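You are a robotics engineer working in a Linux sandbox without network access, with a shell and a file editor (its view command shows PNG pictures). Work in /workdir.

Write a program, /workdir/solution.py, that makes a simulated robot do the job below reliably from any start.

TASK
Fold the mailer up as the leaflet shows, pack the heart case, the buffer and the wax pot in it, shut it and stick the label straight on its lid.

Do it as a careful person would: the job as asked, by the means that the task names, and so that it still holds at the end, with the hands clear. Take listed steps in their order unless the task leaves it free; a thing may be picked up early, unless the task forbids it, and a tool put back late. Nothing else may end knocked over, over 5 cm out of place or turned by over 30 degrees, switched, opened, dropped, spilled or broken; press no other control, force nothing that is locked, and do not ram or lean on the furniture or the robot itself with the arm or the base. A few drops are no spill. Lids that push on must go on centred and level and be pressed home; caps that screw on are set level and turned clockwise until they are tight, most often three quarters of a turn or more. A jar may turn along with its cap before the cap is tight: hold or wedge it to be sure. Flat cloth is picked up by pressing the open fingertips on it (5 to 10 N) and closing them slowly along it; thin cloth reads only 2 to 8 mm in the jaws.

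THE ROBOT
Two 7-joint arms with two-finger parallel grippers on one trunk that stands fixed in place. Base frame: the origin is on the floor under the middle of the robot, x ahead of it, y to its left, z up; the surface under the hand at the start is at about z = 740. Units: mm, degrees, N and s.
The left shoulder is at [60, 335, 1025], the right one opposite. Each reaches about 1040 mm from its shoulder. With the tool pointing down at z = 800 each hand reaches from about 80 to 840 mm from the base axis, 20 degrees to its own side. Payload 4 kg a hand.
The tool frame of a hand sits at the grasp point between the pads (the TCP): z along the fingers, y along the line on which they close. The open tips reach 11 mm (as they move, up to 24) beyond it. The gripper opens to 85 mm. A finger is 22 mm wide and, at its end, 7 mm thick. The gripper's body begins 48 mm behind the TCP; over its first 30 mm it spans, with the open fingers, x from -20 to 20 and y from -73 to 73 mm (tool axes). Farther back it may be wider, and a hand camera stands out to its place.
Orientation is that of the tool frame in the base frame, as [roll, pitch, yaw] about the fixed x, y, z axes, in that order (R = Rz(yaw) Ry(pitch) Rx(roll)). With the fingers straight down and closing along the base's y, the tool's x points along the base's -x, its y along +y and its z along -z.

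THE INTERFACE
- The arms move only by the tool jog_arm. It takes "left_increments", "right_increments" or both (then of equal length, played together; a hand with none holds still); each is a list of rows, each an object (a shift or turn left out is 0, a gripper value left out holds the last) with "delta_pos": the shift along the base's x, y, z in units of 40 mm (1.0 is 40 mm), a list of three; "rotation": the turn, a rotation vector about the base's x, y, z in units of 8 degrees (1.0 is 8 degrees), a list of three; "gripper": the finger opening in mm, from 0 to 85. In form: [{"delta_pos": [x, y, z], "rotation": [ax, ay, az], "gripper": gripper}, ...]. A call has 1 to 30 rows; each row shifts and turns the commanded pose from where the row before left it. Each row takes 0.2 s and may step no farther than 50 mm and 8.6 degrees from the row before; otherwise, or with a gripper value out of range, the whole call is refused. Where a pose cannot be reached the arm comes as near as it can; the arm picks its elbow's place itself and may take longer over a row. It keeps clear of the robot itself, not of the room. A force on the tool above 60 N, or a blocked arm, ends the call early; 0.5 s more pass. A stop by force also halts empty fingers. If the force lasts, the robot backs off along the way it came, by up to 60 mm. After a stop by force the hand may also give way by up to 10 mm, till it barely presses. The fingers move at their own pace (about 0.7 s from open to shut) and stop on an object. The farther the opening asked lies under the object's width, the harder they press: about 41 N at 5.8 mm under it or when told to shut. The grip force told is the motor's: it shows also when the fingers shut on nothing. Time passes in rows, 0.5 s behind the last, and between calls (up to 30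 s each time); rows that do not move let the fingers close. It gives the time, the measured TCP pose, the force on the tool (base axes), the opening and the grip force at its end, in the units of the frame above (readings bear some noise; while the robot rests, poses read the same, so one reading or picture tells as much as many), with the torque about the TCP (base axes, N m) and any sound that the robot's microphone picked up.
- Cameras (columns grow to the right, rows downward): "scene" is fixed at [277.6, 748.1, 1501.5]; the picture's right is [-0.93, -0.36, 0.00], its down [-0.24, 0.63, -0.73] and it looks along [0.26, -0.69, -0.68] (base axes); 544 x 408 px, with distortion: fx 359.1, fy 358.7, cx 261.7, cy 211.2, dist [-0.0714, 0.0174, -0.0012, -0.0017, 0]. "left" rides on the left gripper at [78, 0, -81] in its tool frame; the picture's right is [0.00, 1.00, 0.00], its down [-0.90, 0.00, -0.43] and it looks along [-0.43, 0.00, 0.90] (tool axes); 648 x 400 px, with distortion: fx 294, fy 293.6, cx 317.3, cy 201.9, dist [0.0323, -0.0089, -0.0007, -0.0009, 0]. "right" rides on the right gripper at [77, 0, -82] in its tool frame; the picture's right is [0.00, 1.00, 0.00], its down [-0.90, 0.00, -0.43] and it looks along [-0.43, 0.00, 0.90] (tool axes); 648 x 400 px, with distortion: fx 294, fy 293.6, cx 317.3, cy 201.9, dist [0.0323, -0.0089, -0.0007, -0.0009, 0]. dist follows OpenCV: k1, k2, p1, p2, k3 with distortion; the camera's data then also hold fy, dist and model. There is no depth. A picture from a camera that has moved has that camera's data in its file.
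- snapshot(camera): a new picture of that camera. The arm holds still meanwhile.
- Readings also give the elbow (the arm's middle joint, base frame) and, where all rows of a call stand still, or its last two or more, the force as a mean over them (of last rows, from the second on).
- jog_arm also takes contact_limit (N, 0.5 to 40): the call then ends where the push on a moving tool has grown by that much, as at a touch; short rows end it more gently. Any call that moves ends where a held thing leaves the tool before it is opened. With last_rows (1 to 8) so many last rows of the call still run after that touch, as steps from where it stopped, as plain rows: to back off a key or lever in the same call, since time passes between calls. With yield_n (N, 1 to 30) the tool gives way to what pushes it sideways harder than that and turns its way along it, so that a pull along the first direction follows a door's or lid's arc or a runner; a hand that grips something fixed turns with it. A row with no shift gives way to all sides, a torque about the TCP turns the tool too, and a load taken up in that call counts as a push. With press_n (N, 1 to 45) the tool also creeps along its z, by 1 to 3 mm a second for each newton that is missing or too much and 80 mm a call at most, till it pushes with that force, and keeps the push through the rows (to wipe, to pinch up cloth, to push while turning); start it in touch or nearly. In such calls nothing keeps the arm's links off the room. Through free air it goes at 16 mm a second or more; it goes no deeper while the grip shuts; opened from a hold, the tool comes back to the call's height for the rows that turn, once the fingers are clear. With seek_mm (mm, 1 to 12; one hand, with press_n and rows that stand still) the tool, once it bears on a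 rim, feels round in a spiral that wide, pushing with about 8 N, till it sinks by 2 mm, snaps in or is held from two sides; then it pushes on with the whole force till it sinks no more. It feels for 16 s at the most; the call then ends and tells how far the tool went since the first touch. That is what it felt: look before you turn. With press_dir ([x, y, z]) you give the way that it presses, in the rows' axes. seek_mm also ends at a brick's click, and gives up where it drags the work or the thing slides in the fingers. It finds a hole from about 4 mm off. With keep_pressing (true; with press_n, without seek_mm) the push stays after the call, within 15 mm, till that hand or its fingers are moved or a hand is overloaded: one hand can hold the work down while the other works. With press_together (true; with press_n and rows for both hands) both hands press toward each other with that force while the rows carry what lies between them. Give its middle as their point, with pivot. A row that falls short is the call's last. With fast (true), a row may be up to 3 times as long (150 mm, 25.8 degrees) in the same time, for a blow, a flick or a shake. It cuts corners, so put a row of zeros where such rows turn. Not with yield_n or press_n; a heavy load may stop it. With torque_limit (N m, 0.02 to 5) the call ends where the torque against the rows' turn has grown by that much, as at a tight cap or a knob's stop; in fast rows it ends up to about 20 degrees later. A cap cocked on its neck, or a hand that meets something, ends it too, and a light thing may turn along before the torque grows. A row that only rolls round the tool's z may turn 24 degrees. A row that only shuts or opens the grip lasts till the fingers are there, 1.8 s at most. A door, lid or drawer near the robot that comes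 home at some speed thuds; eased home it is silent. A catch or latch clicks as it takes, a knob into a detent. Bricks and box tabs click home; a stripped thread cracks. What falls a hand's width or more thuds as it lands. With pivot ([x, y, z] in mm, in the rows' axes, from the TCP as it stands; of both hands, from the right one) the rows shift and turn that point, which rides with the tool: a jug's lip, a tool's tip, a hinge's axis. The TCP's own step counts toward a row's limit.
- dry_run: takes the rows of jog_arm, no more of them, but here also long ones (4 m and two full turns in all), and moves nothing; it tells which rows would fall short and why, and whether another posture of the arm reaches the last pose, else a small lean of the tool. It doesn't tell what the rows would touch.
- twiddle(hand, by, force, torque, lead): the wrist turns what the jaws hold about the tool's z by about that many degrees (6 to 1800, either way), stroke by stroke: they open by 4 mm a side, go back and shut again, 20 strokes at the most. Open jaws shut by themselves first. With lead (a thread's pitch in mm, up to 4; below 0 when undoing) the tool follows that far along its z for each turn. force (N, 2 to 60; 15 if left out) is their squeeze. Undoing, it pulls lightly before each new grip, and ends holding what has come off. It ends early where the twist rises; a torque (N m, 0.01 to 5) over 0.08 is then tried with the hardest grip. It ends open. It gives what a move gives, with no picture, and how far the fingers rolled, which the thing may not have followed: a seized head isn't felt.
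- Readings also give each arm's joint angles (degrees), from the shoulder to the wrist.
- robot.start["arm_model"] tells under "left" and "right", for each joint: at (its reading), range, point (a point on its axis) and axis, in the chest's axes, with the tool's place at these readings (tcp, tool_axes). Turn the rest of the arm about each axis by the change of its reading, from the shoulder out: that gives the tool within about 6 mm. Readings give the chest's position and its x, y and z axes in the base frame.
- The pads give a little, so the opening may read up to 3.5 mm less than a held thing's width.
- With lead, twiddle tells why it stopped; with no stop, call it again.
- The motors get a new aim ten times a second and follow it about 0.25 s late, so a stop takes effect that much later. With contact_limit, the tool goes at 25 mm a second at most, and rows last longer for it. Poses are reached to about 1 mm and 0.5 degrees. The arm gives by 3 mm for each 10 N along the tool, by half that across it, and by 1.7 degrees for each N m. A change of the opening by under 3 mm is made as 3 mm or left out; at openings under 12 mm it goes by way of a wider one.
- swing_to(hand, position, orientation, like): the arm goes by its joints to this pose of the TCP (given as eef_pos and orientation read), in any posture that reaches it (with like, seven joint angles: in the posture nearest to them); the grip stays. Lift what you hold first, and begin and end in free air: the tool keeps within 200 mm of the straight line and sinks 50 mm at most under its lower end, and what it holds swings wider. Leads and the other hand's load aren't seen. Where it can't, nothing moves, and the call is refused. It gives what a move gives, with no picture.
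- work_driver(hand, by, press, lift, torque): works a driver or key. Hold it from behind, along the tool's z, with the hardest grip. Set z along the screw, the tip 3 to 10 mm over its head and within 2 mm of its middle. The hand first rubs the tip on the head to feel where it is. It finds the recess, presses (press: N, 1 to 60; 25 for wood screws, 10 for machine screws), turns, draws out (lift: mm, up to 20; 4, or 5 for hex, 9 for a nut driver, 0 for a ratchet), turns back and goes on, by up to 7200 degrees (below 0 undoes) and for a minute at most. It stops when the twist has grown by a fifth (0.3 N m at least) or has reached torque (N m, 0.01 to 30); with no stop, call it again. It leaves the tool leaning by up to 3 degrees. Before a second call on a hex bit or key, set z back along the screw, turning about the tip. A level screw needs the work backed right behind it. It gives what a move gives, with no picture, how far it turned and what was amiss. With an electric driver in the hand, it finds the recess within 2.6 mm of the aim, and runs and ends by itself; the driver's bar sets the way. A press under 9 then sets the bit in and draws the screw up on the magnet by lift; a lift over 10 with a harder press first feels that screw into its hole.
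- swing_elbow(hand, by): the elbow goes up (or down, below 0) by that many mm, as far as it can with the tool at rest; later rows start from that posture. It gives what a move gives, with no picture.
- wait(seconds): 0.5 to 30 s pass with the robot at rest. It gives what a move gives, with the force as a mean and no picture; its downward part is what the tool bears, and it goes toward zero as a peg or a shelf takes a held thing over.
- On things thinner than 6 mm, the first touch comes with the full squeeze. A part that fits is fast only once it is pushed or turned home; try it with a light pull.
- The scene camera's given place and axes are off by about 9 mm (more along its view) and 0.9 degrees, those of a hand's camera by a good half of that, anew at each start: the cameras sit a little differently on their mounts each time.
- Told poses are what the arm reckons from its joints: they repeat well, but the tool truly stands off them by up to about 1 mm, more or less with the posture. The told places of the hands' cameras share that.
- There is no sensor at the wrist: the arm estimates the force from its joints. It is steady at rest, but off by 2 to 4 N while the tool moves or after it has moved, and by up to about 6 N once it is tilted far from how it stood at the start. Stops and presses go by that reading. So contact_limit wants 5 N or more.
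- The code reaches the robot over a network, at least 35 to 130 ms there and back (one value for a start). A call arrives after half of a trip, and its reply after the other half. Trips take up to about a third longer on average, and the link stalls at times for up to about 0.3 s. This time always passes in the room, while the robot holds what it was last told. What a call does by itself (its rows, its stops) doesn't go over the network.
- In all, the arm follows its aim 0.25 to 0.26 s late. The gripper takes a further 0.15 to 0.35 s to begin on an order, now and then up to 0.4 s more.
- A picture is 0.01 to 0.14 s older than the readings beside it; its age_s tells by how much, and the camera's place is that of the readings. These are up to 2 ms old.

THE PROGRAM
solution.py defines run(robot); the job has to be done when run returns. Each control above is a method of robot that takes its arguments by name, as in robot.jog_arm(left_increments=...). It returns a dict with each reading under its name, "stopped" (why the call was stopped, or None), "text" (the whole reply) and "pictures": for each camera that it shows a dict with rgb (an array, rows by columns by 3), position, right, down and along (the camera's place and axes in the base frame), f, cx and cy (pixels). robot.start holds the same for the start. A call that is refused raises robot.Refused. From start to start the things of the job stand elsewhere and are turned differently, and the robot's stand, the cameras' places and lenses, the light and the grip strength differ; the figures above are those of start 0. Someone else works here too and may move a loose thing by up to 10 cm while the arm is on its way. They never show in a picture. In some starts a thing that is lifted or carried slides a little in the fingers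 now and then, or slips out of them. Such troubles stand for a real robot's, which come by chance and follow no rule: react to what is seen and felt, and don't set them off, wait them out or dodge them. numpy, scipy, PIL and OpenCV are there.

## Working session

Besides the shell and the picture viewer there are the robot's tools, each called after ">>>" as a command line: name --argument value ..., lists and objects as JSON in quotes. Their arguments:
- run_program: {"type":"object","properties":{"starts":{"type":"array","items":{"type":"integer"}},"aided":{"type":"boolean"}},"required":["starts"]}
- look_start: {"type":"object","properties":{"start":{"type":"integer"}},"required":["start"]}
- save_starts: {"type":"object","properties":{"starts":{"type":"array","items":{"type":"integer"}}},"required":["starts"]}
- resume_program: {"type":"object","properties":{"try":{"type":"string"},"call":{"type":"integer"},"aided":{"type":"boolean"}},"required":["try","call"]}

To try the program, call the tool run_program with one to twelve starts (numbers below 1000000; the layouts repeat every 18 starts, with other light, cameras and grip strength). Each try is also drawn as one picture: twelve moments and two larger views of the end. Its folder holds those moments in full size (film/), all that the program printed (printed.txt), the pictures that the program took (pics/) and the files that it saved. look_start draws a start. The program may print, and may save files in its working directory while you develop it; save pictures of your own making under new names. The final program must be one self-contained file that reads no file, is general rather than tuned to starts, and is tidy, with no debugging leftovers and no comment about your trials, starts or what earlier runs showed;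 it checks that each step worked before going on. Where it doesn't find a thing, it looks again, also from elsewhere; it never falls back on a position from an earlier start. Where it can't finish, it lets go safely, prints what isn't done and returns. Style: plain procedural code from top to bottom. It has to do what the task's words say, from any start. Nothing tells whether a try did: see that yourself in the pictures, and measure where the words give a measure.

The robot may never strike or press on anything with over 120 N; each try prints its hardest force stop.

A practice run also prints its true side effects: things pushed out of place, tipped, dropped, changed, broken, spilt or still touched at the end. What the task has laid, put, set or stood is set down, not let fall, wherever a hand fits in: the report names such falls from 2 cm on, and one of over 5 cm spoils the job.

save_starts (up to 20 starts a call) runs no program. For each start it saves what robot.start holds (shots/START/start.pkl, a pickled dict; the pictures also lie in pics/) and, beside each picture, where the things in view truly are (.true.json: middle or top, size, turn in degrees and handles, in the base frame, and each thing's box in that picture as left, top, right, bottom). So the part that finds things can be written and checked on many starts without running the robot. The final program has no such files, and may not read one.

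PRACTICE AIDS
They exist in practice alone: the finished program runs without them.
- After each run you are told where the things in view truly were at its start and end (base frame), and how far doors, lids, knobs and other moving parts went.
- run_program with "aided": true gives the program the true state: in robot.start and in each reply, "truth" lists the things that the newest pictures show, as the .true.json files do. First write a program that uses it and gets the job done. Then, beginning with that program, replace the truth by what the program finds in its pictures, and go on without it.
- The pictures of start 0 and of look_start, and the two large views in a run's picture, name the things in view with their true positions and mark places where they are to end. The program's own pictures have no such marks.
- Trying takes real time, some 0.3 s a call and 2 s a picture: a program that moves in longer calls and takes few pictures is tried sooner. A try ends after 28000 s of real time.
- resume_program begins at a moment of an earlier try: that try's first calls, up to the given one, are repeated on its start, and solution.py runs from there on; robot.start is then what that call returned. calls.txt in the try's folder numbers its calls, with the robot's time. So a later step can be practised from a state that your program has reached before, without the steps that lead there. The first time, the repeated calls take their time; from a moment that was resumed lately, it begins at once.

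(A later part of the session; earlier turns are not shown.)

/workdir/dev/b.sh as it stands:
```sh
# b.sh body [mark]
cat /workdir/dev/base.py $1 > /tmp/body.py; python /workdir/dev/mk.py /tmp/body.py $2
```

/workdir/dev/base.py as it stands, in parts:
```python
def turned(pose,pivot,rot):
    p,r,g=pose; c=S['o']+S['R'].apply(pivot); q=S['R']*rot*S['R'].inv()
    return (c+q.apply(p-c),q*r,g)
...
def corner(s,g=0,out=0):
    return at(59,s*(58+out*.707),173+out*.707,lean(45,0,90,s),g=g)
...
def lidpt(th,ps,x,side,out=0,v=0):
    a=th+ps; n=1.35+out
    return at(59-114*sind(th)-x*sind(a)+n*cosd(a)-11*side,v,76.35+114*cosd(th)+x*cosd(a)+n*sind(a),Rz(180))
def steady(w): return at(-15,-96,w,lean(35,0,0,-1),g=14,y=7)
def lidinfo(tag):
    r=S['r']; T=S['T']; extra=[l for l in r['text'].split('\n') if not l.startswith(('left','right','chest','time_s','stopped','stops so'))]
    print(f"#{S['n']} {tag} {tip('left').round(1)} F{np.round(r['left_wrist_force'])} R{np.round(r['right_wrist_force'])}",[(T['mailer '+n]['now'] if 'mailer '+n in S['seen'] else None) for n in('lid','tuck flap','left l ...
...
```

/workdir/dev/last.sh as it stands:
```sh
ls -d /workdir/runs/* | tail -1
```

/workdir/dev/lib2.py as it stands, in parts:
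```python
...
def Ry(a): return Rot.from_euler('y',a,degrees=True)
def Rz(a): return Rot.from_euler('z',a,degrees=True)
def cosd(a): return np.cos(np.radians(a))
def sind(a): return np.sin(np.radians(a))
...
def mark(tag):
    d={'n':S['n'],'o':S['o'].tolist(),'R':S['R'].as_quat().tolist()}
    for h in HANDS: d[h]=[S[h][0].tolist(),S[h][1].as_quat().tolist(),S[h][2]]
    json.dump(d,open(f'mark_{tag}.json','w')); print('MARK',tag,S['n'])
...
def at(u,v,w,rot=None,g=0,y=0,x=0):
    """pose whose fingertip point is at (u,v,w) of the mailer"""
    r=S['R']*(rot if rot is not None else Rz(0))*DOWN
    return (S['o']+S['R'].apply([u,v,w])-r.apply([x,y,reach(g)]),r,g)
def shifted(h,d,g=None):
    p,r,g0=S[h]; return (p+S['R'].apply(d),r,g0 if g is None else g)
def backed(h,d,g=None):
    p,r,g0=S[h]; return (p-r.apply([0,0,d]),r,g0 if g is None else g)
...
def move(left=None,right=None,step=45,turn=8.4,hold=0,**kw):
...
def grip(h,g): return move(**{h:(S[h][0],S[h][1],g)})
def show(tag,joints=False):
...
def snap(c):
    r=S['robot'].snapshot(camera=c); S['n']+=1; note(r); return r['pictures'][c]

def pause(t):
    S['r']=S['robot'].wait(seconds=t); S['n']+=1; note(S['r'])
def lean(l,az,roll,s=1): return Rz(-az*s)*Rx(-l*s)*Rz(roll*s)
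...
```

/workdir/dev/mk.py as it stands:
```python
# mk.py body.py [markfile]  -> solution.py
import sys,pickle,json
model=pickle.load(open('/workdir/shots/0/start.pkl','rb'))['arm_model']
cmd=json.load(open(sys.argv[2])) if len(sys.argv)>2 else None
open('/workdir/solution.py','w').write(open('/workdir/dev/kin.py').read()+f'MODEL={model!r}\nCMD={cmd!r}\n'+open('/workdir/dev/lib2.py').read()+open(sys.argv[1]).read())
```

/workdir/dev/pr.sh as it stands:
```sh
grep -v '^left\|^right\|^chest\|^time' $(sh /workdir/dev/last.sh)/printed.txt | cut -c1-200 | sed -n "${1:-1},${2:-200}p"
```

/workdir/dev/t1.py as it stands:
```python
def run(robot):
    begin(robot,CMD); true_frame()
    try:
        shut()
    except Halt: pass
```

```bash
cd /workdir; cat >> dev/base.py <<'E'
def shut():
    move(right=[steady(110),steady(82)]); move(right=steady(62),step=6); show('steady',1)
    grip('left',30); move(left=[corner(1,30,90),at(90,70,280,lean(15,0,135)),lidpt(0,0,100,-1,20),lidpt(0,0,28,-1,15)]); mark('steady')
    move(left=[lidpt(*p,-1) for p in[(10,2,28),(20,2,28),(30,2,26),(40,2,24),(50,2,24),(60,2,24),(70,2,28),(78,2,34)]],step=18); lidinfo('over')
    mark('over')
    for p in[(87,5,50),(87.5,28,50),(87,48,50),(85.5,60,50),(83,72,50),(75,82,50),(65,93,50),(57,101,50),(50,108,50),(49,115,50),(56,111,50),(61,107,50)]:
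        move(left=lidpt(*p,1),step=12); lidinfo(str(p))
    move(left=[shifted('left',[-8,0,5]),shifted('left',[-8,0,70]),lidpt(62,0,-14,-1,15)]); lidinfo('free'); mark('tucked')
    for th in(70,80,88,91,94):
        move(left=lidpt(th,0,-14,-1),step=10); lidinfo(str(th))
    pause(2)
    move(left=shifted('left',[0,0,90])); lidinfo('off'); pause(5); snap('left'); lidinfo('wait'); mark('shut')
E
sh dev/b.sh dev/t1.py runs/048_start0/mark_wings.json
```

```text
(no output)
```

>>> resume_program --try "048_start0" --call 84 --aided true

```text
start 0: the program ran to its end; ended at 235 s after 27 calls; force stops 0; side effects: pk box right roll is still touched; picture: runs/050_start0/film.png
truly, at the start (base frame, mm): mailer middle [517.0, -25.0, 741.0], turned -106.0 degrees; heart case middle [440.0, 416.0, 748.0], turned 170.0 degrees; mailer inside top [520.0, -26.0, 743.0], turned -106.0 degrees; buffer middle [646.0, 325.0, 748.0], turned 115.0 degrees; wax pot middle [730.0, 192.0, 748.0], turned 25.0 degrees; label middle [691.0, -386.0, 815.0], turned -65.0 degrees; mailer right outer wall middle [478.0, -155.0, 741.0], turned to -0.0 degrees (shut 90.0, open 0.0); mailer right wall top middle [467.0, -194.0, 741.0], turned to 0.0 degrees (shut 90.0, open 0.0); mailer right back ear middle [573.0, -168.0, 741.0], turned to 0.0 degrees (shut 90.0, open 0.0); mailer right inner wall middle [455.0, -233.0, 741.0], turned to 0.0 degrees (shut 90.0, open 0.0); mailer right front ear middle [391.0, -114.0, 741.0], turned to -0.0 degrees (shut 90.0, open 0.0); mailer back wall middle [609.0, -52.0, 741.0], turned to -0.0 degrees (shut 90.0, open 0.0); mailer right lid wing middle [667.0, -189.0, 741.0], turned to 0.0 degrees (shut 90.0, open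 0.0); mailer left front ear middle [460.0, 119.0, 741.0], turned to -0.0 degrees (shut 90.0, open 0.0); mailer front wall middle [424.0, 2.0, 741.0], turned to -0.0 degrees (shut 90.0, open 0.0); mailer lid middle [700.0, -79.0, 741.0], turned to -0.0 degrees (shut 90.0, open 0.0)
truly, at the end (base frame, mm): mailer middle [495.0, -18.0, 741.0], turned -91.0 degrees; heart case middle [440.0, 416.0, 748.0], turned 170.0 degrees; buffer middle [646.0, 325.0, 748.0], turned 115.0 degrees; wax pot middle [730.0, 192.0, 748.0], turned 25.0 degrees; label middle [691.0, -386.0, 815.0], turned -65.0 degrees; mailer right wall top middle [494.0, -112.0, 817.0], turned to 83.7 degrees (shut 90.0, open 0.0); mailer right lid wing middle [489.0, -100.0, 826.0], turned to 99.6 degrees (shut 90.0, open 0.0); mailer tuck flap middle [425.0, -17.0, 889.0], turned to 19.5 degrees (shut 90.0, open 0.0); mailer right outer wall middle [493.0, -116.0, 779.0], turned to 90.3 degrees (shut 90.0, open 0.0); mailer right inner wall middle [494.0, -109.0, 780.0], turned to 95.7 degrees (shut 90.0, open 0.0); mailer lid middle [506.0, -18.0, 849.0], turned to 54.9 degrees (shut 90.0, open 0.0); mailer left lid wing middle [492.0, 64.0, 826.0], turned to 99.8 degrees (shut 90.0, open 0.0); mailer front wall middle [437.0, -17.0, 779.0], turned to 90.8 degrees (shut 90.0, open 0.0); mailer back wall middle [554.0, -19.0, 779.0], turned to 90.9 degrees (shut 90.0, open 0.0); mailer left wall top middle [497.0, 77.0, 817.0], turned to 86.9 degrees (shut 90.0, open 0.0); mailer left inner wall middle [497.0, 73.0, 780.0], turned to 92.6 degrees (shut 90.0, open 0.0)
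truly, parts that move: mailer right outer wall turns from 90 (shut) to 0 (open) degrees: -0 at the start, -0 to 90.4 on the way, 90.3 at the end; mailer right wall top turns from 90 (shut) to 0 (open) degrees: 0 at the start, 0 to 83.7 on the way, 83.7 at the end; mailer right back ear turns from 90 (shut) to 0 (open) degrees: 0 at the start, 0 to 90.1 on the way, 90 at the end; mailer right inner wall turns from 90 (shut) to 0 (open) degrees: 0 at the start, 0 to 95.8 on the way, 95.7 at the end; mailer right front ear turns from 90 (shut) to 0 (open) degrees: -0 at the start, -0 to 90.1 on the way, 90 at the end; mailer back wall turns from 90 (shut) to 0 (open) degrees: -0 at the start, -0 to 91 on the way, 90.9 at the end; mailer right lid wing turns from 90 (shut) to 0 (open) degrees: 0 at the start, 0 to 100 on the way, 99.6 at the end; mailer left front ear turns from 90 (shut) to 0 (open) degrees: -0 at the start, -0 to -0 on the way, -0 at the end
+01] F[ 1. -1. -1.] R[-3. -5. 30.] [86.5, 2.9, 99.9, 99.7, 89.4] [491.0, -19.0, 741.0] -90.0
#91 (87.5, 28, 50) [-111.7   -0.5   63.8] F[-3.  1.  2.] R[-3. -5. 30.] [87.5, 22.6, 99.9, 99.7, 90.0] [491.0, -19.0, 741.0] -90.0
#92 (87, 48, 50) [-102.7   -0.5   49.7] F[-3.  1.  3.] R[-3. -5. 30.] [87.0, 44.5, 99.9, 99.7, 91.0] [491.0, -19.0, 741.0] -90.0
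#93 (85.5, 60, 50) [-97.2  -0.4  47.1] F[-7.  1.  4.] R[-3. -5. 30.] [86.5, 53.1, 99.9, 99.7, 91.1] [491.0, -18.0, 741.0] -90.0
#94 (83, 72, 50) [-91.1   1.   46.2] F[-8.  2.  2.] R[ 1. -4. 27.] [86.2, 56.6, 99.9, 99.7, 91.0] [495.0, -18.0, 741.0] -91.0
#95 (75, 82, 50) [-85.7   0.5  59.7] F[-5.  1. -3.] R[ 1. -4. 28.] [86.9, 49.2, 99.8, 99.7, 91.0] [495.0, -18.0, 741.0] -91.0
#96 (65, 93, 50) [-74.4   0.4  79.3] F[-1. -1. -2.] R[ 1. -4. 28.] [86.3, 29.2, 99.8, 99.7, 91.0] [495.0, -18.0, 741.0] -91.0
#97 (57, 101, 50) [-67.1  -0.   92.8] F[ 0.  1. -2.] R[ 1. -3. 28.] [81.2, 27.2, 99.8, 99.6, 91.0] [495.0, -18.0, 741.0] -91.0
#98 (50, 108, 50) [-5.92e+01  1.00e-01  1.04e+02] F[-0.  1. -1.] R[ 0. -3. 28.] [76.4, 26.5, 99.8, 99.6, 90.9] [495.0, -18.0, 741.0] -91.0
#99 (49, 115, 50) [-56.3  -0.3 103.1] F[-3.  1.  1.] R[ 1. -3. 28.] [79.2, 26.5, 99.8, 99.6, 90.9] [495.0, -18.0, 741.0] -91.0
#100 (56, 111, 50) [-59.3   0.1  91.5] F[0. 3. 0.] R[ 1. -3. 28.] [84.1, 26.5, 99.8, 99.6, 90.9] [495.0, -18.0, 741.0] -91.0
#101 (61, 107, 50) [-63.    0.1  83.4] F[ 1.  2. -0.] R[ 1. -3. 28.] [86.3, 26.4, 99.8, 99.6, 90.9] [495.0, -18.0, 741.0] -91.0
#102 free [-1.050e+01 -1.000e-01  1.377e+02] F[-0.  0. -1.] R[ 1. -3. 28.] [54.0, 26.4, 99.8, 99.6, 90.9] [495.0, -18.0, 741.0] -91.0
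MARK tucked 102
#103 70 [-23.4  -0.  111.8] F[ 1.  1. -0.] R[ 1. -3. 28.] [70.0, 26.3, 99.8, 99.6, 90.8] [495.0, -18.0, 741.0] -91.0
#104 80 [-28.3   0.4  95.5] F[1. 1. 0.] R[ 1. -3. 28.] [79.2, 26.3, 99.8, 99.6, 90.8] [495.0, -18.0, 741.0] -91.0
#105 88 [-29.2   0.2  81.8] F[2. 1. 0.] R[ 0. -3. 28.] [86.9, 26.2, 99.8, 99.6, 90.8] [495.0, -18.0, 741.0] -91.0
#106 91 [-29.4  -0.   79.9] F[-0.  3.  6.] R[ 1. -3. 28.] [87.7, 24.2, 99.8, 99.6, 90.8] [495.0, -18.0, 741.0] -91.0
#107 94 [-29.2  -0.   79.4] F[-3.  4. 14.] R[ 1. -3. 27.] [88.0, 19.3, 99.8, 99.6, 90.8] [495.0, -18.0, 741.0] -91.0
#109 off [-29.1  -0.3 161.9] F[-1.  0. -2.] R[ 1. -3. 27.] [54.9, 19.5, 99.8, 99.6, 90.9] [495.0, -18.0, 741.0] -91.0
#111 wait [-2.940e+01 -1.000e-01  1.612e+02] F[-1.  1. -2.] R[ 1. -3. 28.] [54.9, 19.5, 99.8, 99.6, 90.8] [495.0, -18.0, 741.0] -91.0
MARK shut 111
```

```bash
cd /workdir; cat >> dev/base.py <<'E'
np.set_printoptions(suppress=True)
def flapgrip(th,ps,g=0,out=0):
    p=at(59,22+out*sind(25),76.35+114+38+out*cosd(25),lean(25,0,90),g=g)
    return turned(turned(p,[59,0,190.35],Ry(-ps)),[59,0,76.35],Ry(-th))
def crease_flap():
    move(right=[steady(110),steady(82)]); move(right=steady(62),step=6)
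    grip('left',24); move(left=[corner(1,24,50),flapgrip(0,0,24,40),flapgrip(0,0,24)]); grip('left',0); show('flap',1)
    move(left=[flapgrip(-a/8,a) for a in(16,32,48,64,80,96,112)],hold=6); show('creased',1)
    move(left=[flapgrip(-a/8,a) for a in(96,80,64)]); grip('left',24); move(left=flapgrip(-8,64,24,60)); show('let go',1)
    move(left=[at(-40,50,300,lean(10,0,135)),lidpt(0,60,50,-1,40)]); show('above',1); lidinfo('above'); mark('creased')
def shut():
    for p in[(0,62,60),(8,68,60),(16,74,60)]:
        move(left=lidpt(*p,-1),step=12); lidinfo(str(p))
    for p in[(22,80,46),(30,88,48),(37,97,50),(43,106,50),(48,115,50),(56,111,50),(61,107,50)]:
        move(left=lidpt(*p,1),step=12); lidinfo(str(p))
    move(left=[shifted('left',[-8,0,5]),shifted('left',[-8,0,70]),lidpt(58,0,-14,-1,15)]); lidinfo('free'); mark('tucked')
    for th in(70,80,88,91,94):
        move(left=lidpt(th,0,-14,-1),step=10); lidinfo(str(th))
    pause(2)
    move(left=shifted('left',[0,0,90])); lidinfo('off'); pause(5); snap('left'); lidinfo('wait'); mark('shut')
E
sed -i 's/        shut()/        crease_flap(); shut()/' dev/t1.py
sh dev/b.sh dev/t1.py runs/048_start0/mark_wings.json
```

```text
(no output)
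```

>>> resume_program --try "048_start0" --call 84 --aided true

```text
start 0: the program ran to its end; ended at 243 s after 30 calls; force stops 0; side effects: pk box right roll is still touched; picture: runs/051_start0/film.png
truly, at the start (base frame, mm): mailer middle [517.0, -25.0, 741.0], turned -106.0 degrees; heart case middle [440.0, 416.0, 748.0], turned 170.0 degrees; mailer inside top [520.0, -26.0, 743.0], turned -106.0 degrees; buffer middle [646.0, 325.0, 748.0], turned 115.0 degrees; wax pot middle [730.0, 192.0, 748.0], turned 25.0 degrees; label middle [691.0, -386.0, 815.0], turned -65.0 degrees; mailer right outer wall middle [478.0, -155.0, 741.0], turned to -0.0 degrees (shut 90.0, open 0.0); mailer right wall top middle [467.0, -194.0, 741.0], turned to 0.0 degrees (shut 90.0, open 0.0); mailer right back ear middle [573.0, -168.0, 741.0], turned to 0.0 degrees (shut 90.0, open 0.0); mailer right inner wall middle [455.0, -233.0, 741.0], turned to 0.0 degrees (shut 90.0, open 0.0); mailer right front ear middle [391.0, -114.0, 741.0], turned to -0.0 degrees (shut 90.0, open 0.0); mailer back wall middle [609.0, -52.0, 741.0], turned to -0.0 degrees (shut 90.0, open 0.0); mailer right lid wing middle [667.0, -189.0, 741.0], turned to 0.0 degrees (shut 90.0, open 0.0); mailer left front ear middle [460.0, 119.0, 741.0], turned to -0.0 degrees (shut 90.0, open 0.0); mailer front wall middle [424.0, 2.0, 741.0], turned to -0.0 degrees (shut 90.0, open 0.0); mailer lid middle [700.0, -79.0, 741.0], turned to -0.0 degrees (shut 90.0, open 0.0)
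truly, at the end (base frame, mm): mailer middle [493.0, -18.0, 741.0], turned -90.0 degrees; heart case middle [440.0, 416.0, 748.0], turned 170.0 degrees; mailer inside top [497.0, -18.0, 743.0], turned -90.0 degrees; buffer middle [646.0, 325.0, 748.0], turned 115.0 degrees; wax pot middle [730.0, 192.0, 748.0], turned 25.0 degrees; label middle [691.0, -386.0, 815.0], turned -65.0 degrees; mailer right wall top middle [493.0, -112.0, 817.0], turned to 83.8 degrees (shut 90.0, open 0.0); mailer right outer wall middle [493.0, -116.0, 779.0], turned to 90.3 degrees (shut 90.0, open 0.0); mailer right inner wall middle [493.0, -108.0, 780.0], turned to 95.6 degrees (shut 90.0, open 0.0); mailer right front ear middle [460.0, -112.0, 778.0], turned to 90.0 degrees (shut 90.0, open 0.0); mailer tuck flap middle [527.0, -18.0, 949.0], turned to 58.9 degrees (shut 90.0, open 0.0); mailer right lid wing middle [526.0, -100.0, 874.0], turned to 99.8 degrees (shut 90.0, open 0.0); mailer lid middle [554.0, -18.0, 874.0], turned to -1.0 degrees (shut 90.0, open 0.0); mailer left lid wing middle [527.0, 64.0, 874.0], turned to 100.0 degrees (shut 90.0, open 0.0); mailer front wall middle [434.0, -17.0, 779.0], turned to 89.5 degrees (shut 90.0, open 0.0); mailer left wall top middle [494.0, 78.0, 817.0], turned to 87.1 degrees (shut 90.0, open 0.0)
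truly, parts that move: mailer right outer wall turns from 90 (shut) to 0 (open) degrees: -0 at the start, -0 to 90.4 on the way, 90.3 at the end; mailer right wall top turns from 90 (shut) to 0 (open) degrees: 0 at the start, 0 to 83.8 on the way, 83.8 at the end; mailer right back ear turns from 90 (shut) to 0 (open) degrees: 0 at the start, 0 to 90.4 on the way, 90.1 at the end; mailer right inner wall turns from 90 (shut) to 0 (open) degrees: 0 at the start, 0 to 95.8 on the way, 95.6 at the end; mailer right front ear turns from 90 (shut) to 0 (open) degrees: -0 at the start, -0 to 90.1 on the way, 90 at the end; mailer back wall turns from 90 (shut) to 0 (open) degrees: -0 at the start, -0 to 91 on the way, 89.7 at the end; mailer right lid wing turns from 90 (shut) to 0 (open) degrees: 0 at the start, 0 to 100 on the way, 99.8 at the end; mailer left front ear turns from 90 (shut) to 0 (open) degrees: -0 at the start, -0 to -0 on the way, -0 at the end
 37, 132][350, -584, 1194]
      [493, -18, 741] 0.0 0 bw=89 fw=89 llw=100 rbe=90 rfe=90 riw=96 rlw=100 row=90 rwt=84 tf=58
#94 above [ 47.7   0.9 252.7] F[ 0.  1. -1.] R[-4. -3. 30.] [-0.8, 57.8, 100.1, 99.9, 89.4] [493.0, -18.0, 741.0] -90.0
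MARK creased 94
#95 (0, 62, 60) [ 19.    0.7 221.2] F[-1.  1. -2.] R[-4. -2. 30.] [2.0, 60.8, 100.1, 99.9, 89.5] [493.0, -18.0, 741.0] -90.0
#96 (8, 68, 60) [ -2.6   1.  206.3] F[ 1.  0. -1.] R[-4. -2. 30.] [6.9, 69.7, 100.1, 99.9, 89.5] [493.0, -18.0, 741.0] -90.0
#97 (16, 74, 60) [-19.8   0.7 188.5] F[0. 0. 1.] R[-4. -2. 30.] [11.7, 79.0, 100.1, 99.9, 89.5] [493.0, -18.0, 741.0] -90.0
#98 (22, 80, 46) [-39.    0.9 174.6] F[1. 1. 1.] R[-4. -2. 30.] [13.2, 89.3, 100.1, 99.9, 89.5] [493.0, -18.0, 741.0] -90.0
#99 (30, 88, 48) [-50.9   0.6 154.4] F[-1.  1. -1.] R[-4. -2. 30.] [-1.2, 57.9, 100.0, 99.9, 89.5] [493.0, -18.0, 741.0] -90.0
#100 (37, 97, 50) [-55.9   1.4 134. ] F[-1.  1.  0.] R[-4. -2. 30.] [-1.2, 57.9, 100.0, 99.9, 89.5] [493.0, -18.0, 741.0] -90.0
#101 (43, 106, 50) [-55.5   0.6 118.5] F[ 0.  1. -0.] R[-4. -2. 30.] [-1.2, 57.8, 100.0, 99.8, 89.5] [493.0, -18.0, 741.0] -90.0
#102 (48, 115, 50) [-50.7   0.9 105.6] F[-1.  0. -2.] R[-4. -2. 30.] [-1.2, 57.8, 100.0, 99.8, 89.5] [493.0, -18.0, 741.0] -90.0
#103 (56, 111, 50) [-56.6   0.6  92.9] F[ 0.  0. -0.] R[-4. -2. 30.] [1.8, 69.5, 100.0, 99.8, 89.5] [493.0, -18.0, 741.0] -90.0
#104 (61, 107, 50) [-61.7   0.6  84.6] F[0. 2. 0.] R[-4. -2. 30.] [3.7, 83.7, 100.0, 99.8, 89.5] [493.0, -18.0, 741.0] -90.0
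#105 free [ -4.9   1.  143.4] F[-0.  0. -1.] R[-4. -2. 30.] [-4.4, 56.4, 100.0, 99.8, 89.5] [493.0, -18.0, 741.0] -90.0
MARK tucked 105
#106 70 [-21.6   1.1 113.1] F[ 0.  2. -2.] R[-3. -2. 30.] [-1.2, 55.8, 100.0, 99.8, 89.5] [493.0, -18.0, 741.0] -90.0
#107 80 [-26.7   0.1  96.2] F[0. 0. 0.] R[-4. -2. 30.] [-2.2, 66.5, 100.0, 99.8, 89.5] [493.0, -18.0, 741.0] -90.0
#108 88 [-26.2   0.4  85.8] F[-1. -0.  6.] R[-3. -2. 30.] [-3.1, 77.3, 100.0, 99.8, 89.5] [493.0, -18.0, 741.0] -90.0
#109 91 [-25.8   0.4  82.2] F[-1.  0.  9.] R[-3. -2. 30.] [-3.0, 90.6, 100.0, 99.8, 89.5] [493.0, -18.0, 741.0] -90.0
#110 94 [-24.4   0.3  78.9] F[-1.  2. 11.] R[-3. -2. 29.] [-3.1, 102.8, None, 99.8, 89.5] [493.0, -18.0, 741.0] -90.0
#112 off [-28.4   1.1 160.9] F[-0.  0. -2.] R[-3. -2. 30.] [-1.0, 59.0, 100.0, 99.8, 89.5] [493.0, -18.0, 741.0] -90.0
#114 wait [-28.4   0.9 161. ] F[ 0.  0. -2.] R[-3. -2. 29.] [-1.0, 58.9, 100.0, 99.8, 89.5] [493.0, -18.0, 741.0] -90.0
MARK shut 114
```

```bash
cd /workdir; sh dev/pr.sh 1 20
```

```text
#89 t201 flap: L[58.3,22.6,228.8] g2.9 F[1,2,-3] R[-15.0,-103.4,72.1] g15.6 F[-6,-5,31] gap 141/240
      [10, 34, -18, 77, -15, 60, 72][292, 293, 1374] [-40, 67, -74, 111, 48, 37, 132][349, -585, 1194]
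      [491, -19, 741] 0.0 0 bw=90 fw=89 llw=100 rbe=90 rfe=90 riw=96 rlw=100 row=90 rwt=84
#90 t206 creased: L[48.2,22.6,183.7] g2.9 F[1,6,0] R[-14.5,-102.6,72.0] g15.6 F[-5,-3,30] gap 105/221
      [65, 74, 23, 136, -35, -109, 59][238, -34, 1140] [-40, 67, -74, 111, 48, 37, 132][349, -585, 1194]
      [493, -18, 741] 0.0 0 fw=89 llw=100 lwt=87 lid=-8 rbe=90 rfe=90 riw=96 rlw=100 row=90 rwt=84 tf=109
#93 t211 let go: L[-2.5,48.0,241.6] g24.0 F[2,2,-4] R[-14.3,-102.5,72.1] g15.6 F[-4,-3,30] gap 151/273
      [50, 14, 9, 140, -16, -33, 80][130, 257, 1433] [-40, 67, -74, 111, 48, 37, 132][350, -585, 1194]
      [493, -18, 741] 0.0 0 bw=88 fw=89 llw=100 rbe=90 rfe=90 riw=96 rlw=100 row=90 rwt=84 tf=58
#94 t216 above: L[47.7,0.9,252.7] g0.0 F[0,1,-1] R[-14.2,-102.4,72.0] g15.6 F[-4,-3,30] gap 128/191
      [62, 56, 82, 53, -58, 104, -8][236, 24, 1254] [-40, 67, -74, 111, 48, 37, 132][350, -584, 1194]
      [493, -18, 741] 0.0 0 bw=89 fw=89 llw=100 rbe=90 rfe=90 riw=96 rlw=100 row=90 rwt=84 tf=58
#94 above [ 47.7   0.9 252.7] F[ 0.  1. -1.] R[-4. -3. 30.] [-0.8, 57.8, 100.1, 99.9, 89.4] [493.0, -18.0, 741.0] -90.0
MARK creased 94
#95 (0, 62, 60) [ 19.    0.7 221.2] F[-1.  1. -2.] R[-4. -2. 30.] [2.0, 60.8, 100.1, 99.9, 89.5] [493.0, -18.0, 741.0] -90.0
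#96 (8, 68, 60) [ -2.6   1.  206.3] F[ 1.  0. -1.] R[-4. -2. 30.] [6.9, 69.7, 100.1, 99.9, 89.5] [493.0, -18.0, 741.0] -90.0
#97 (16, 74, 60) [-19.8   0.7 188.5] F[0. 0. 1.] R[-4. -2. 30.] [11.7, 79.0, 100.1, 99.9, 89.5] [493.0, -18.0, 741.0] -90.0
#98 (22, 80, 46) [-39.    0.9 174.6] F[1. 1. 1.] R[-4. -2. 30.] [13.2, 89.3, 100.1, 99.9, 89.5] [493.0, -18.0, 741.0] -90.0
#99 (30, 88, 48) [-50.9   0.6 154.4] F[-1.  1. -1.] R[-4. -2. 30.] [-1.2, 57.9, 100.0, 99.9, 89.5] [493.0, -18.0, 741.0] -90.0
#100 (37, 97, 50) [-55.9   1.4 134. ] F[-1.  1.  0.] R[-4. -2. 30.] [-1.2, 57.9, 100.0, 99.9, 89.5] [493.0, -18.0, 741.0] -90.0
```

```bash
cd /workdir; cat >> dev/base.py <<'E'
def flapgrip(th,ps,g=0,out=0):
    p=at(59,10+out*sind(42),76.35+114+36+out*cosd(42),lean(42,0,90),g=g)
    return turned(turned(p,[59,0,190.35],Ry(-ps)),[59,0,76.35],Ry(-th))
def vee(th,ps,g=None,out=0,x=36):
    a=th+ps; n=1.35+out+7*max(0,cosd(a))
    u=59-114*sind(th)-x*sind(a)+n*cosd(a); w=76.35+114*cosd(th)+x*cosd(a)+n*sind(a)
    if g is None: g=59-(w-76.35)*np.tan(np.radians(th))+1.35/cosd(th)-u
    return at(u,0,w,Rz(90),g=g,y=g/2)
def crease_flap():
    move(right=[steady(110),steady(82)]); move(right=steady(62),step=6)
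    grip('left',24); move(left=[corner(1,24,50),flapgrip(0,0,24,60),flapgrip(0,0,24)]); grip('left',0); show('flap',1)
    move(left=[flapgrip(-a/20,a) for a in(16,32,48,64,80,90,100)],hold=4); show('creased',1)
    move(left=[flapgrip(-a/20,a) for a in(85,70,56)]); grip('left',24); move(left=flapgrip(-3,56,24,60)); show('let go',1)
    move(left=[at(0,50,290,lean(15,0,90),g=40),vee(0,55,44,30)]); show('above',1); lidinfo('above'); mark('creased')
def shut():
    for p in[(0,60,44),(5,75,44),(9,90,42),(14,100),(25,103),(37,107),(47,111)]:
        move(left=vee(*p),step=14); lidinfo(str(p))
    for a in(7,14,20):
        move(left=turned(vee(47,111),[59,0,76.35],Ry(-a))); lidinfo(str(a))
    grip('left',65); move(left=[backed('left',45),lidpt(55,0,-14,-1,20)]); lidinfo('free'); mark('tucked')
    for th in(70,80,88,91,94):
        move(left=lidpt(th,0,-14,-1),step=10); lidinfo(str(th))
    pause(2)
    move(left=shifted('left',[0,0,90])); lidinfo('off'); pause(5); snap('left'); lidinfo('wait'); mark('shut')
E
sh dev/b.sh dev/t1.py runs/048_start0/mark_wings.json
```

```text
(no output)
```

>>> resume_program --try "048_start0" --call 84 --aided true

```text
start 0: the program ran to its end; ended at 244 s after 31 calls; force stops 0; side effects: pk box right roll is still touched; picture: runs/052_start0/film.png
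truly, at the start (base frame, mm): mailer middle [517.0, -25.0, 741.0], turned -106.0 degrees; heart case middle [440.0, 416.0, 748.0], turned 170.0 degrees; mailer inside top [520.0, -26.0, 743.0], turned -106.0 degrees; buffer middle [646.0, 325.0, 748.0], turned 115.0 degrees; wax pot middle [730.0, 192.0, 748.0], turned 25.0 degrees; label middle [691.0, -386.0, 815.0], turned -65.0 degrees; mailer right outer wall middle [478.0, -155.0, 741.0], turned to -0.0 degrees (shut 90.0, open 0.0); mailer right wall top middle [467.0, -194.0, 741.0], turned to 0.0 degrees (shut 90.0, open 0.0); mailer right back ear middle [573.0, -168.0, 741.0], turned to 0.0 degrees (shut 90.0, open 0.0); mailer right inner wall middle [455.0, -233.0, 741.0], turned to 0.0 degrees (shut 90.0, open 0.0); mailer right front ear middle [391.0, -114.0, 741.0], turned to -0.0 degrees (shut 90.0, open 0.0); mailer back wall middle [609.0, -52.0, 741.0], turned to -0.0 degrees (shut 90.0, open 0.0); mailer right lid wing middle [667.0, -189.0, 741.0], turned to 0.0 degrees (shut 90.0, open 0.0); mailer left front ear middle [460.0, 119.0, 741.0], turned to -0.0 degrees (shut 90.0, open 0.0); mailer front wall middle [424.0, 2.0, 741.0], turned to -0.0 degrees (shut 90.0, open 0.0); mailer lid middle [700.0, -79.0, 741.0], turned to -0.0 degrees (shut 90.0, open 0.0)
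truly, at the end (base frame, mm): mailer middle [494.0, -17.0, 741.0], turned -90.0 degrees; heart case middle [440.0, 416.0, 748.0], turned 170.0 degrees; buffer middle [646.0, 325.0, 748.0], turned 115.0 degrees; wax pot middle [730.0, 192.0, 748.0], turned 25.0 degrees; label middle [691.0, -386.0, 815.0], turned -65.0 degrees; mailer right wall top middle [493.0, -112.0, 817.0], turned to 83.8 degrees (shut 90.0, open 0.0); mailer right lid wing middle [489.0, -100.0, 828.0], turned to 99.7 degrees (shut 90.0, open 0.0); mailer right outer wall middle [493.0, -115.0, 779.0], turned to 90.3 degrees (shut 90.0, open 0.0); mailer tuck flap middle [426.0, -17.0, 877.0], turned to 49.3 degrees (shut 90.0, open 0.0); mailer right inner wall middle [493.0, -108.0, 780.0], turned to 95.7 degrees (shut 90.0, open 0.0); mailer lid middle [505.0, -17.0, 851.0], turned to 52.6 degrees (shut 90.0, open 0.0); mailer left lid wing middle [489.0, 65.0, 828.0], turned to 99.9 degrees (shut 90.0, open 0.0); mailer front wall middle [435.0, -17.0, 779.0], turned to 90.9 degrees (shut 90.0, open 0.0); mailer back wall middle [552.0, -18.0, 779.0], turned to 91.0 degrees (shut 90.0, open 0.0); mailer left wall top middle [494.0, 78.0, 817.0], turned to 87.0 degrees (shut 90.0, open 0.0); mailer left inner wall middle [494.0, 74.0, 780.0], turned to 92.4 degrees (shut 90.0, open 0.0)
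truly, parts that move: mailer right outer wall turns from 90 (shut) to 0 (open) degrees: -0 at the start, -0 to 90.4 on the way, 90.3 at the end; mailer right wall top turns from 90 (shut) to 0 (open) degrees: 0 at the start, 0 to 83.8 on the way, 83.8 at the end; mailer right back ear turns from 90 (shut) to 0 (open) degrees: 0 at the start, 0 to 90.1 on the way, 90 at the end; mailer right inner wall turns from 90 (shut) to 0 (open) degrees: 0 at the start, 0 to 95.8 on the way, 95.7 at the end; mailer right front ear turns from 90 (shut) to 0 (open) degrees: -0 at the start, -0 to 90.1 on the way, 90 at the end; mailer back wall turns from 90 (shut) to 0 (open) degrees: -0 at the start, -0 to 91 on the way, 91 at the end; mailer right lid wing turns from 90 (shut) to 0 (open) degrees: 0 at the start, 0 to 100 on the way, 99.7 at the end; mailer left front ear turns from 90 (shut) to 0 (open) degrees: -0 at the start, -0 to -0 on the way, -0 at the end
, 46, 4, 88, 53][315, 173, 1320] [-40, 67, -74, 111, 48, 37, 132][350, -584, 1194]
      [493, -18, 741] 0.0 0 bw=89 fw=89 llw=100 rbe=90 rfe=90 riw=96 rlw=100 row=90 rwt=84 tf=51
#94 above [ 72.1   0.6 240.5] F[ 1.  1. -2.] R[-3. -1. 28.] [0.1, 50.6, 100.1, 99.9, 89.4] [493.0, -18.0, 741.0] -90.0
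MARK creased 94
#95 (0, 60, 44) [ 52.1   0.7 213.7] F[-0.  1. -1.] R[-3. -2. 28.] [2.9, 55.6, 100.1, 99.9, 89.4] [493.0, -18.0, 741.0] -90.0
#96 (5, 75, 44) [ 36.5   0.9 199.7] F[1. 1. 0.] R[-3. -2. 28.] [6.8, 71.2, 100.1, 99.9, 89.4] [493.0, -18.0, 741.0] -90.0
#97 (9, 90, 42) [ 26.5   1.1 186.6] F[1. 2. 1.] R[-3. -2. 28.] [10.0, 85.7, 100.1, 99.9, 89.5] [493.0, -18.0, 741.0] -90.0
#98 (14, 100) [ 16.4   1.  175.7] F[0. 2. 2.] R[-3. -2. 28.] [14.3, 95.2, 100.1, 99.9, 89.5] [493.0, -18.0, 741.0] -90.0
#99 (25, 103) [  1.4   0.4 160.9] F[1. 1. 3.] R[-3. -2. 28.] [24.8, 97.3, 100.1, 99.9, 89.5] [493.0, -18.0, 741.0] -90.0
#100 (37, 107) [ -9.8   0.4 141. ] F[-2.  1.  3.] R[-3. -2. 28.] [36.2, 101.6, 100.0, 99.9, 89.5] [493.0, -18.0, 741.0] -90.0
#101 (47, 111) [-14.7   0.2 123.7] F[-2.  2.  3.] R[-3. -2. 28.] [45.5, 104.6, 100.0, 99.8, 89.5] [493.0, -17.0, 741.0] -90.0
#102 7 [-18.7  -0.1 113.4] F[-2.  2.  2.] R[-3. -2. 28.] [52.4, 106.8, 100.0, 99.8, 89.5] [493.0, -17.0, 741.0] -90.0
#103 14 [-22.    0.2 104.2] F[ 0.  1. -0.] R[-3. -2. 28.] [58.8, 107.4, 100.0, 99.8, 89.5] [493.0, -17.0, 741.0] -90.0
#104 20 [-24.5   0.5  94.8] F[-2.  0. -0.] R[-2. -2. 28.] [65.1, 107.9, 100.0, 99.8, 89.5] [493.0, -17.0, 741.0] -90.0
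#106 free [  0.1   0.  152.3] F[-0.  1. -2.] R[-3. -1. 28.] [43.9, 61.7, 99.9, 99.7, 89.2] [493.0, -17.0, 741.0] -90.0
MARK tucked 106
#107 70 [-23.7   0.1 112.8] F[1. 1. 0.] R[-2. -1. 28.] [68.8, 61.5, 99.9, 99.7, 89.3] [493.0, -17.0, 741.0] -90.0
#108 80 [-28.4   0.1  95.8] F[0. 0. 0.] R[-3. -1. 28.] [78.8, 61.5, 99.9, 99.7, 89.3] [493.0, -17.0, 741.0] -90.0
#109 88 [-29.9  -0.4  83.7] F[-1.  2.  4.] R[-3. -1. 28.] [85.6, 53.8, 99.9, 99.7, 90.0] [494.0, -17.0, 741.0] -90.0
#110 91 [-30.1  -0.3  81.3] F[-2.  3.  9.] R[-2. -1. 28.] [86.7, 48.9, 99.9, 99.7, 91.0] [494.0, -17.0, 741.0] -90.0
#111 94 [-30.2  -0.4  80.6] F[-4.  5. 16.] R[-2. -1. 27.] [87.1, 42.4, 99.9, 99.7, 91.0] [494.0, -17.0, 741.0] -90.0
#113 off [-30.1  -0.1 161.3] F[ 1.  0. -2.] R[-2. -1. 28.] [52.6, 49.3, 99.9, 99.7, 91.0] [494.0, -17.0, 741.0] -90.0
#115 wait [-30.1   0.  161.3] F[ 1.  0. -2.] R[-2. -1. 28.] [52.6, 49.3, 99.9, 99.7, 90.9] [494.0, -17.0, 741.0] -90.0
MARK shut 115
```

```bash
cd /workdir; sh dev/pr.sh 1 14
```

```text
#89 t202 flap: L[59.4,10.6,226.5] g2.9 F[1,2,-4] R[-15.4,-103.4,71.9] g15.6 F[-6,-4,31] gap 133/272
      [-4, 37, -28, 86, -31, 50, 91][310, 352, 1363] [-40, 67, -74, 111, 48, 37, 132][350, -585, 1193]
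      [491, -19, 741] 0.0 0 bw=90 fw=89 llw=100 rbe=90 rfe=90 riw=96 rlw=100 row=90 rwt=84
#90 t206 creased: L[32.9,11.0,188.3] g2.9 F[2,6,-3] R[-14.0,-102.3,71.9] g16.1 F[-4,-2,29] gap 111/288
      [-6, 81, -42, 139, 32, -99, 146][472, 379, 1095] [-40, 67, -74, 110, 48, 37, 132][350, -584, 1193]
      [493, -18, 742] 0.0 0 fw=89 llw=100 lwt=87 lid=-2 rbe=90 rfe=90 riw=96 rlw=100 row=90 rwt=84 tf=98
#93 t210 let go: L[0.7,50.9,238.8] g24.0 F[3,2,-4] R[-13.9,-101.9,71.9] g15.6 F[-3,-2,28] gap 155/303
      [-33, 46, -78, 139, -21, -38, 124][305, 503, 1320] [-40, 67, -74, 110, 48, 37, 132][350, -584, 1193]
      [493, -18, 741] 0.0 0 bw=89 fw=89 llw=100 rbe=90 rfe=90 riw=96 rlw=100 row=90 rwt=84 tf=51
#94 t214 above: L[72.1,0.6,240.5] g44.0 F[1,1,-2] R[-13.8,-101.8,71.9] g15.6 F[-3,-1,28] gap 121/162
      [33, 46, -5, 46, 4, 88, 53][315, 173, 1320] [-40, 67, -74, 111, 48, 37, 132][350, -584, 1194]
      [493, -18, 741] 0.0 0 bw=89 fw=89 llw=100 rbe=90 rfe=90 riw=96 rlw=100 row=90 rwt=84 tf=51
#94 above [ 72.1   0.6 240.5] F[ 1.  1. -2.] R[-3. -1. 28.] [0.1, 50.6, 100.1, 99.9, 89.4] [493.0, -18.0, 741.0] -90.0
MARK creased 94
```

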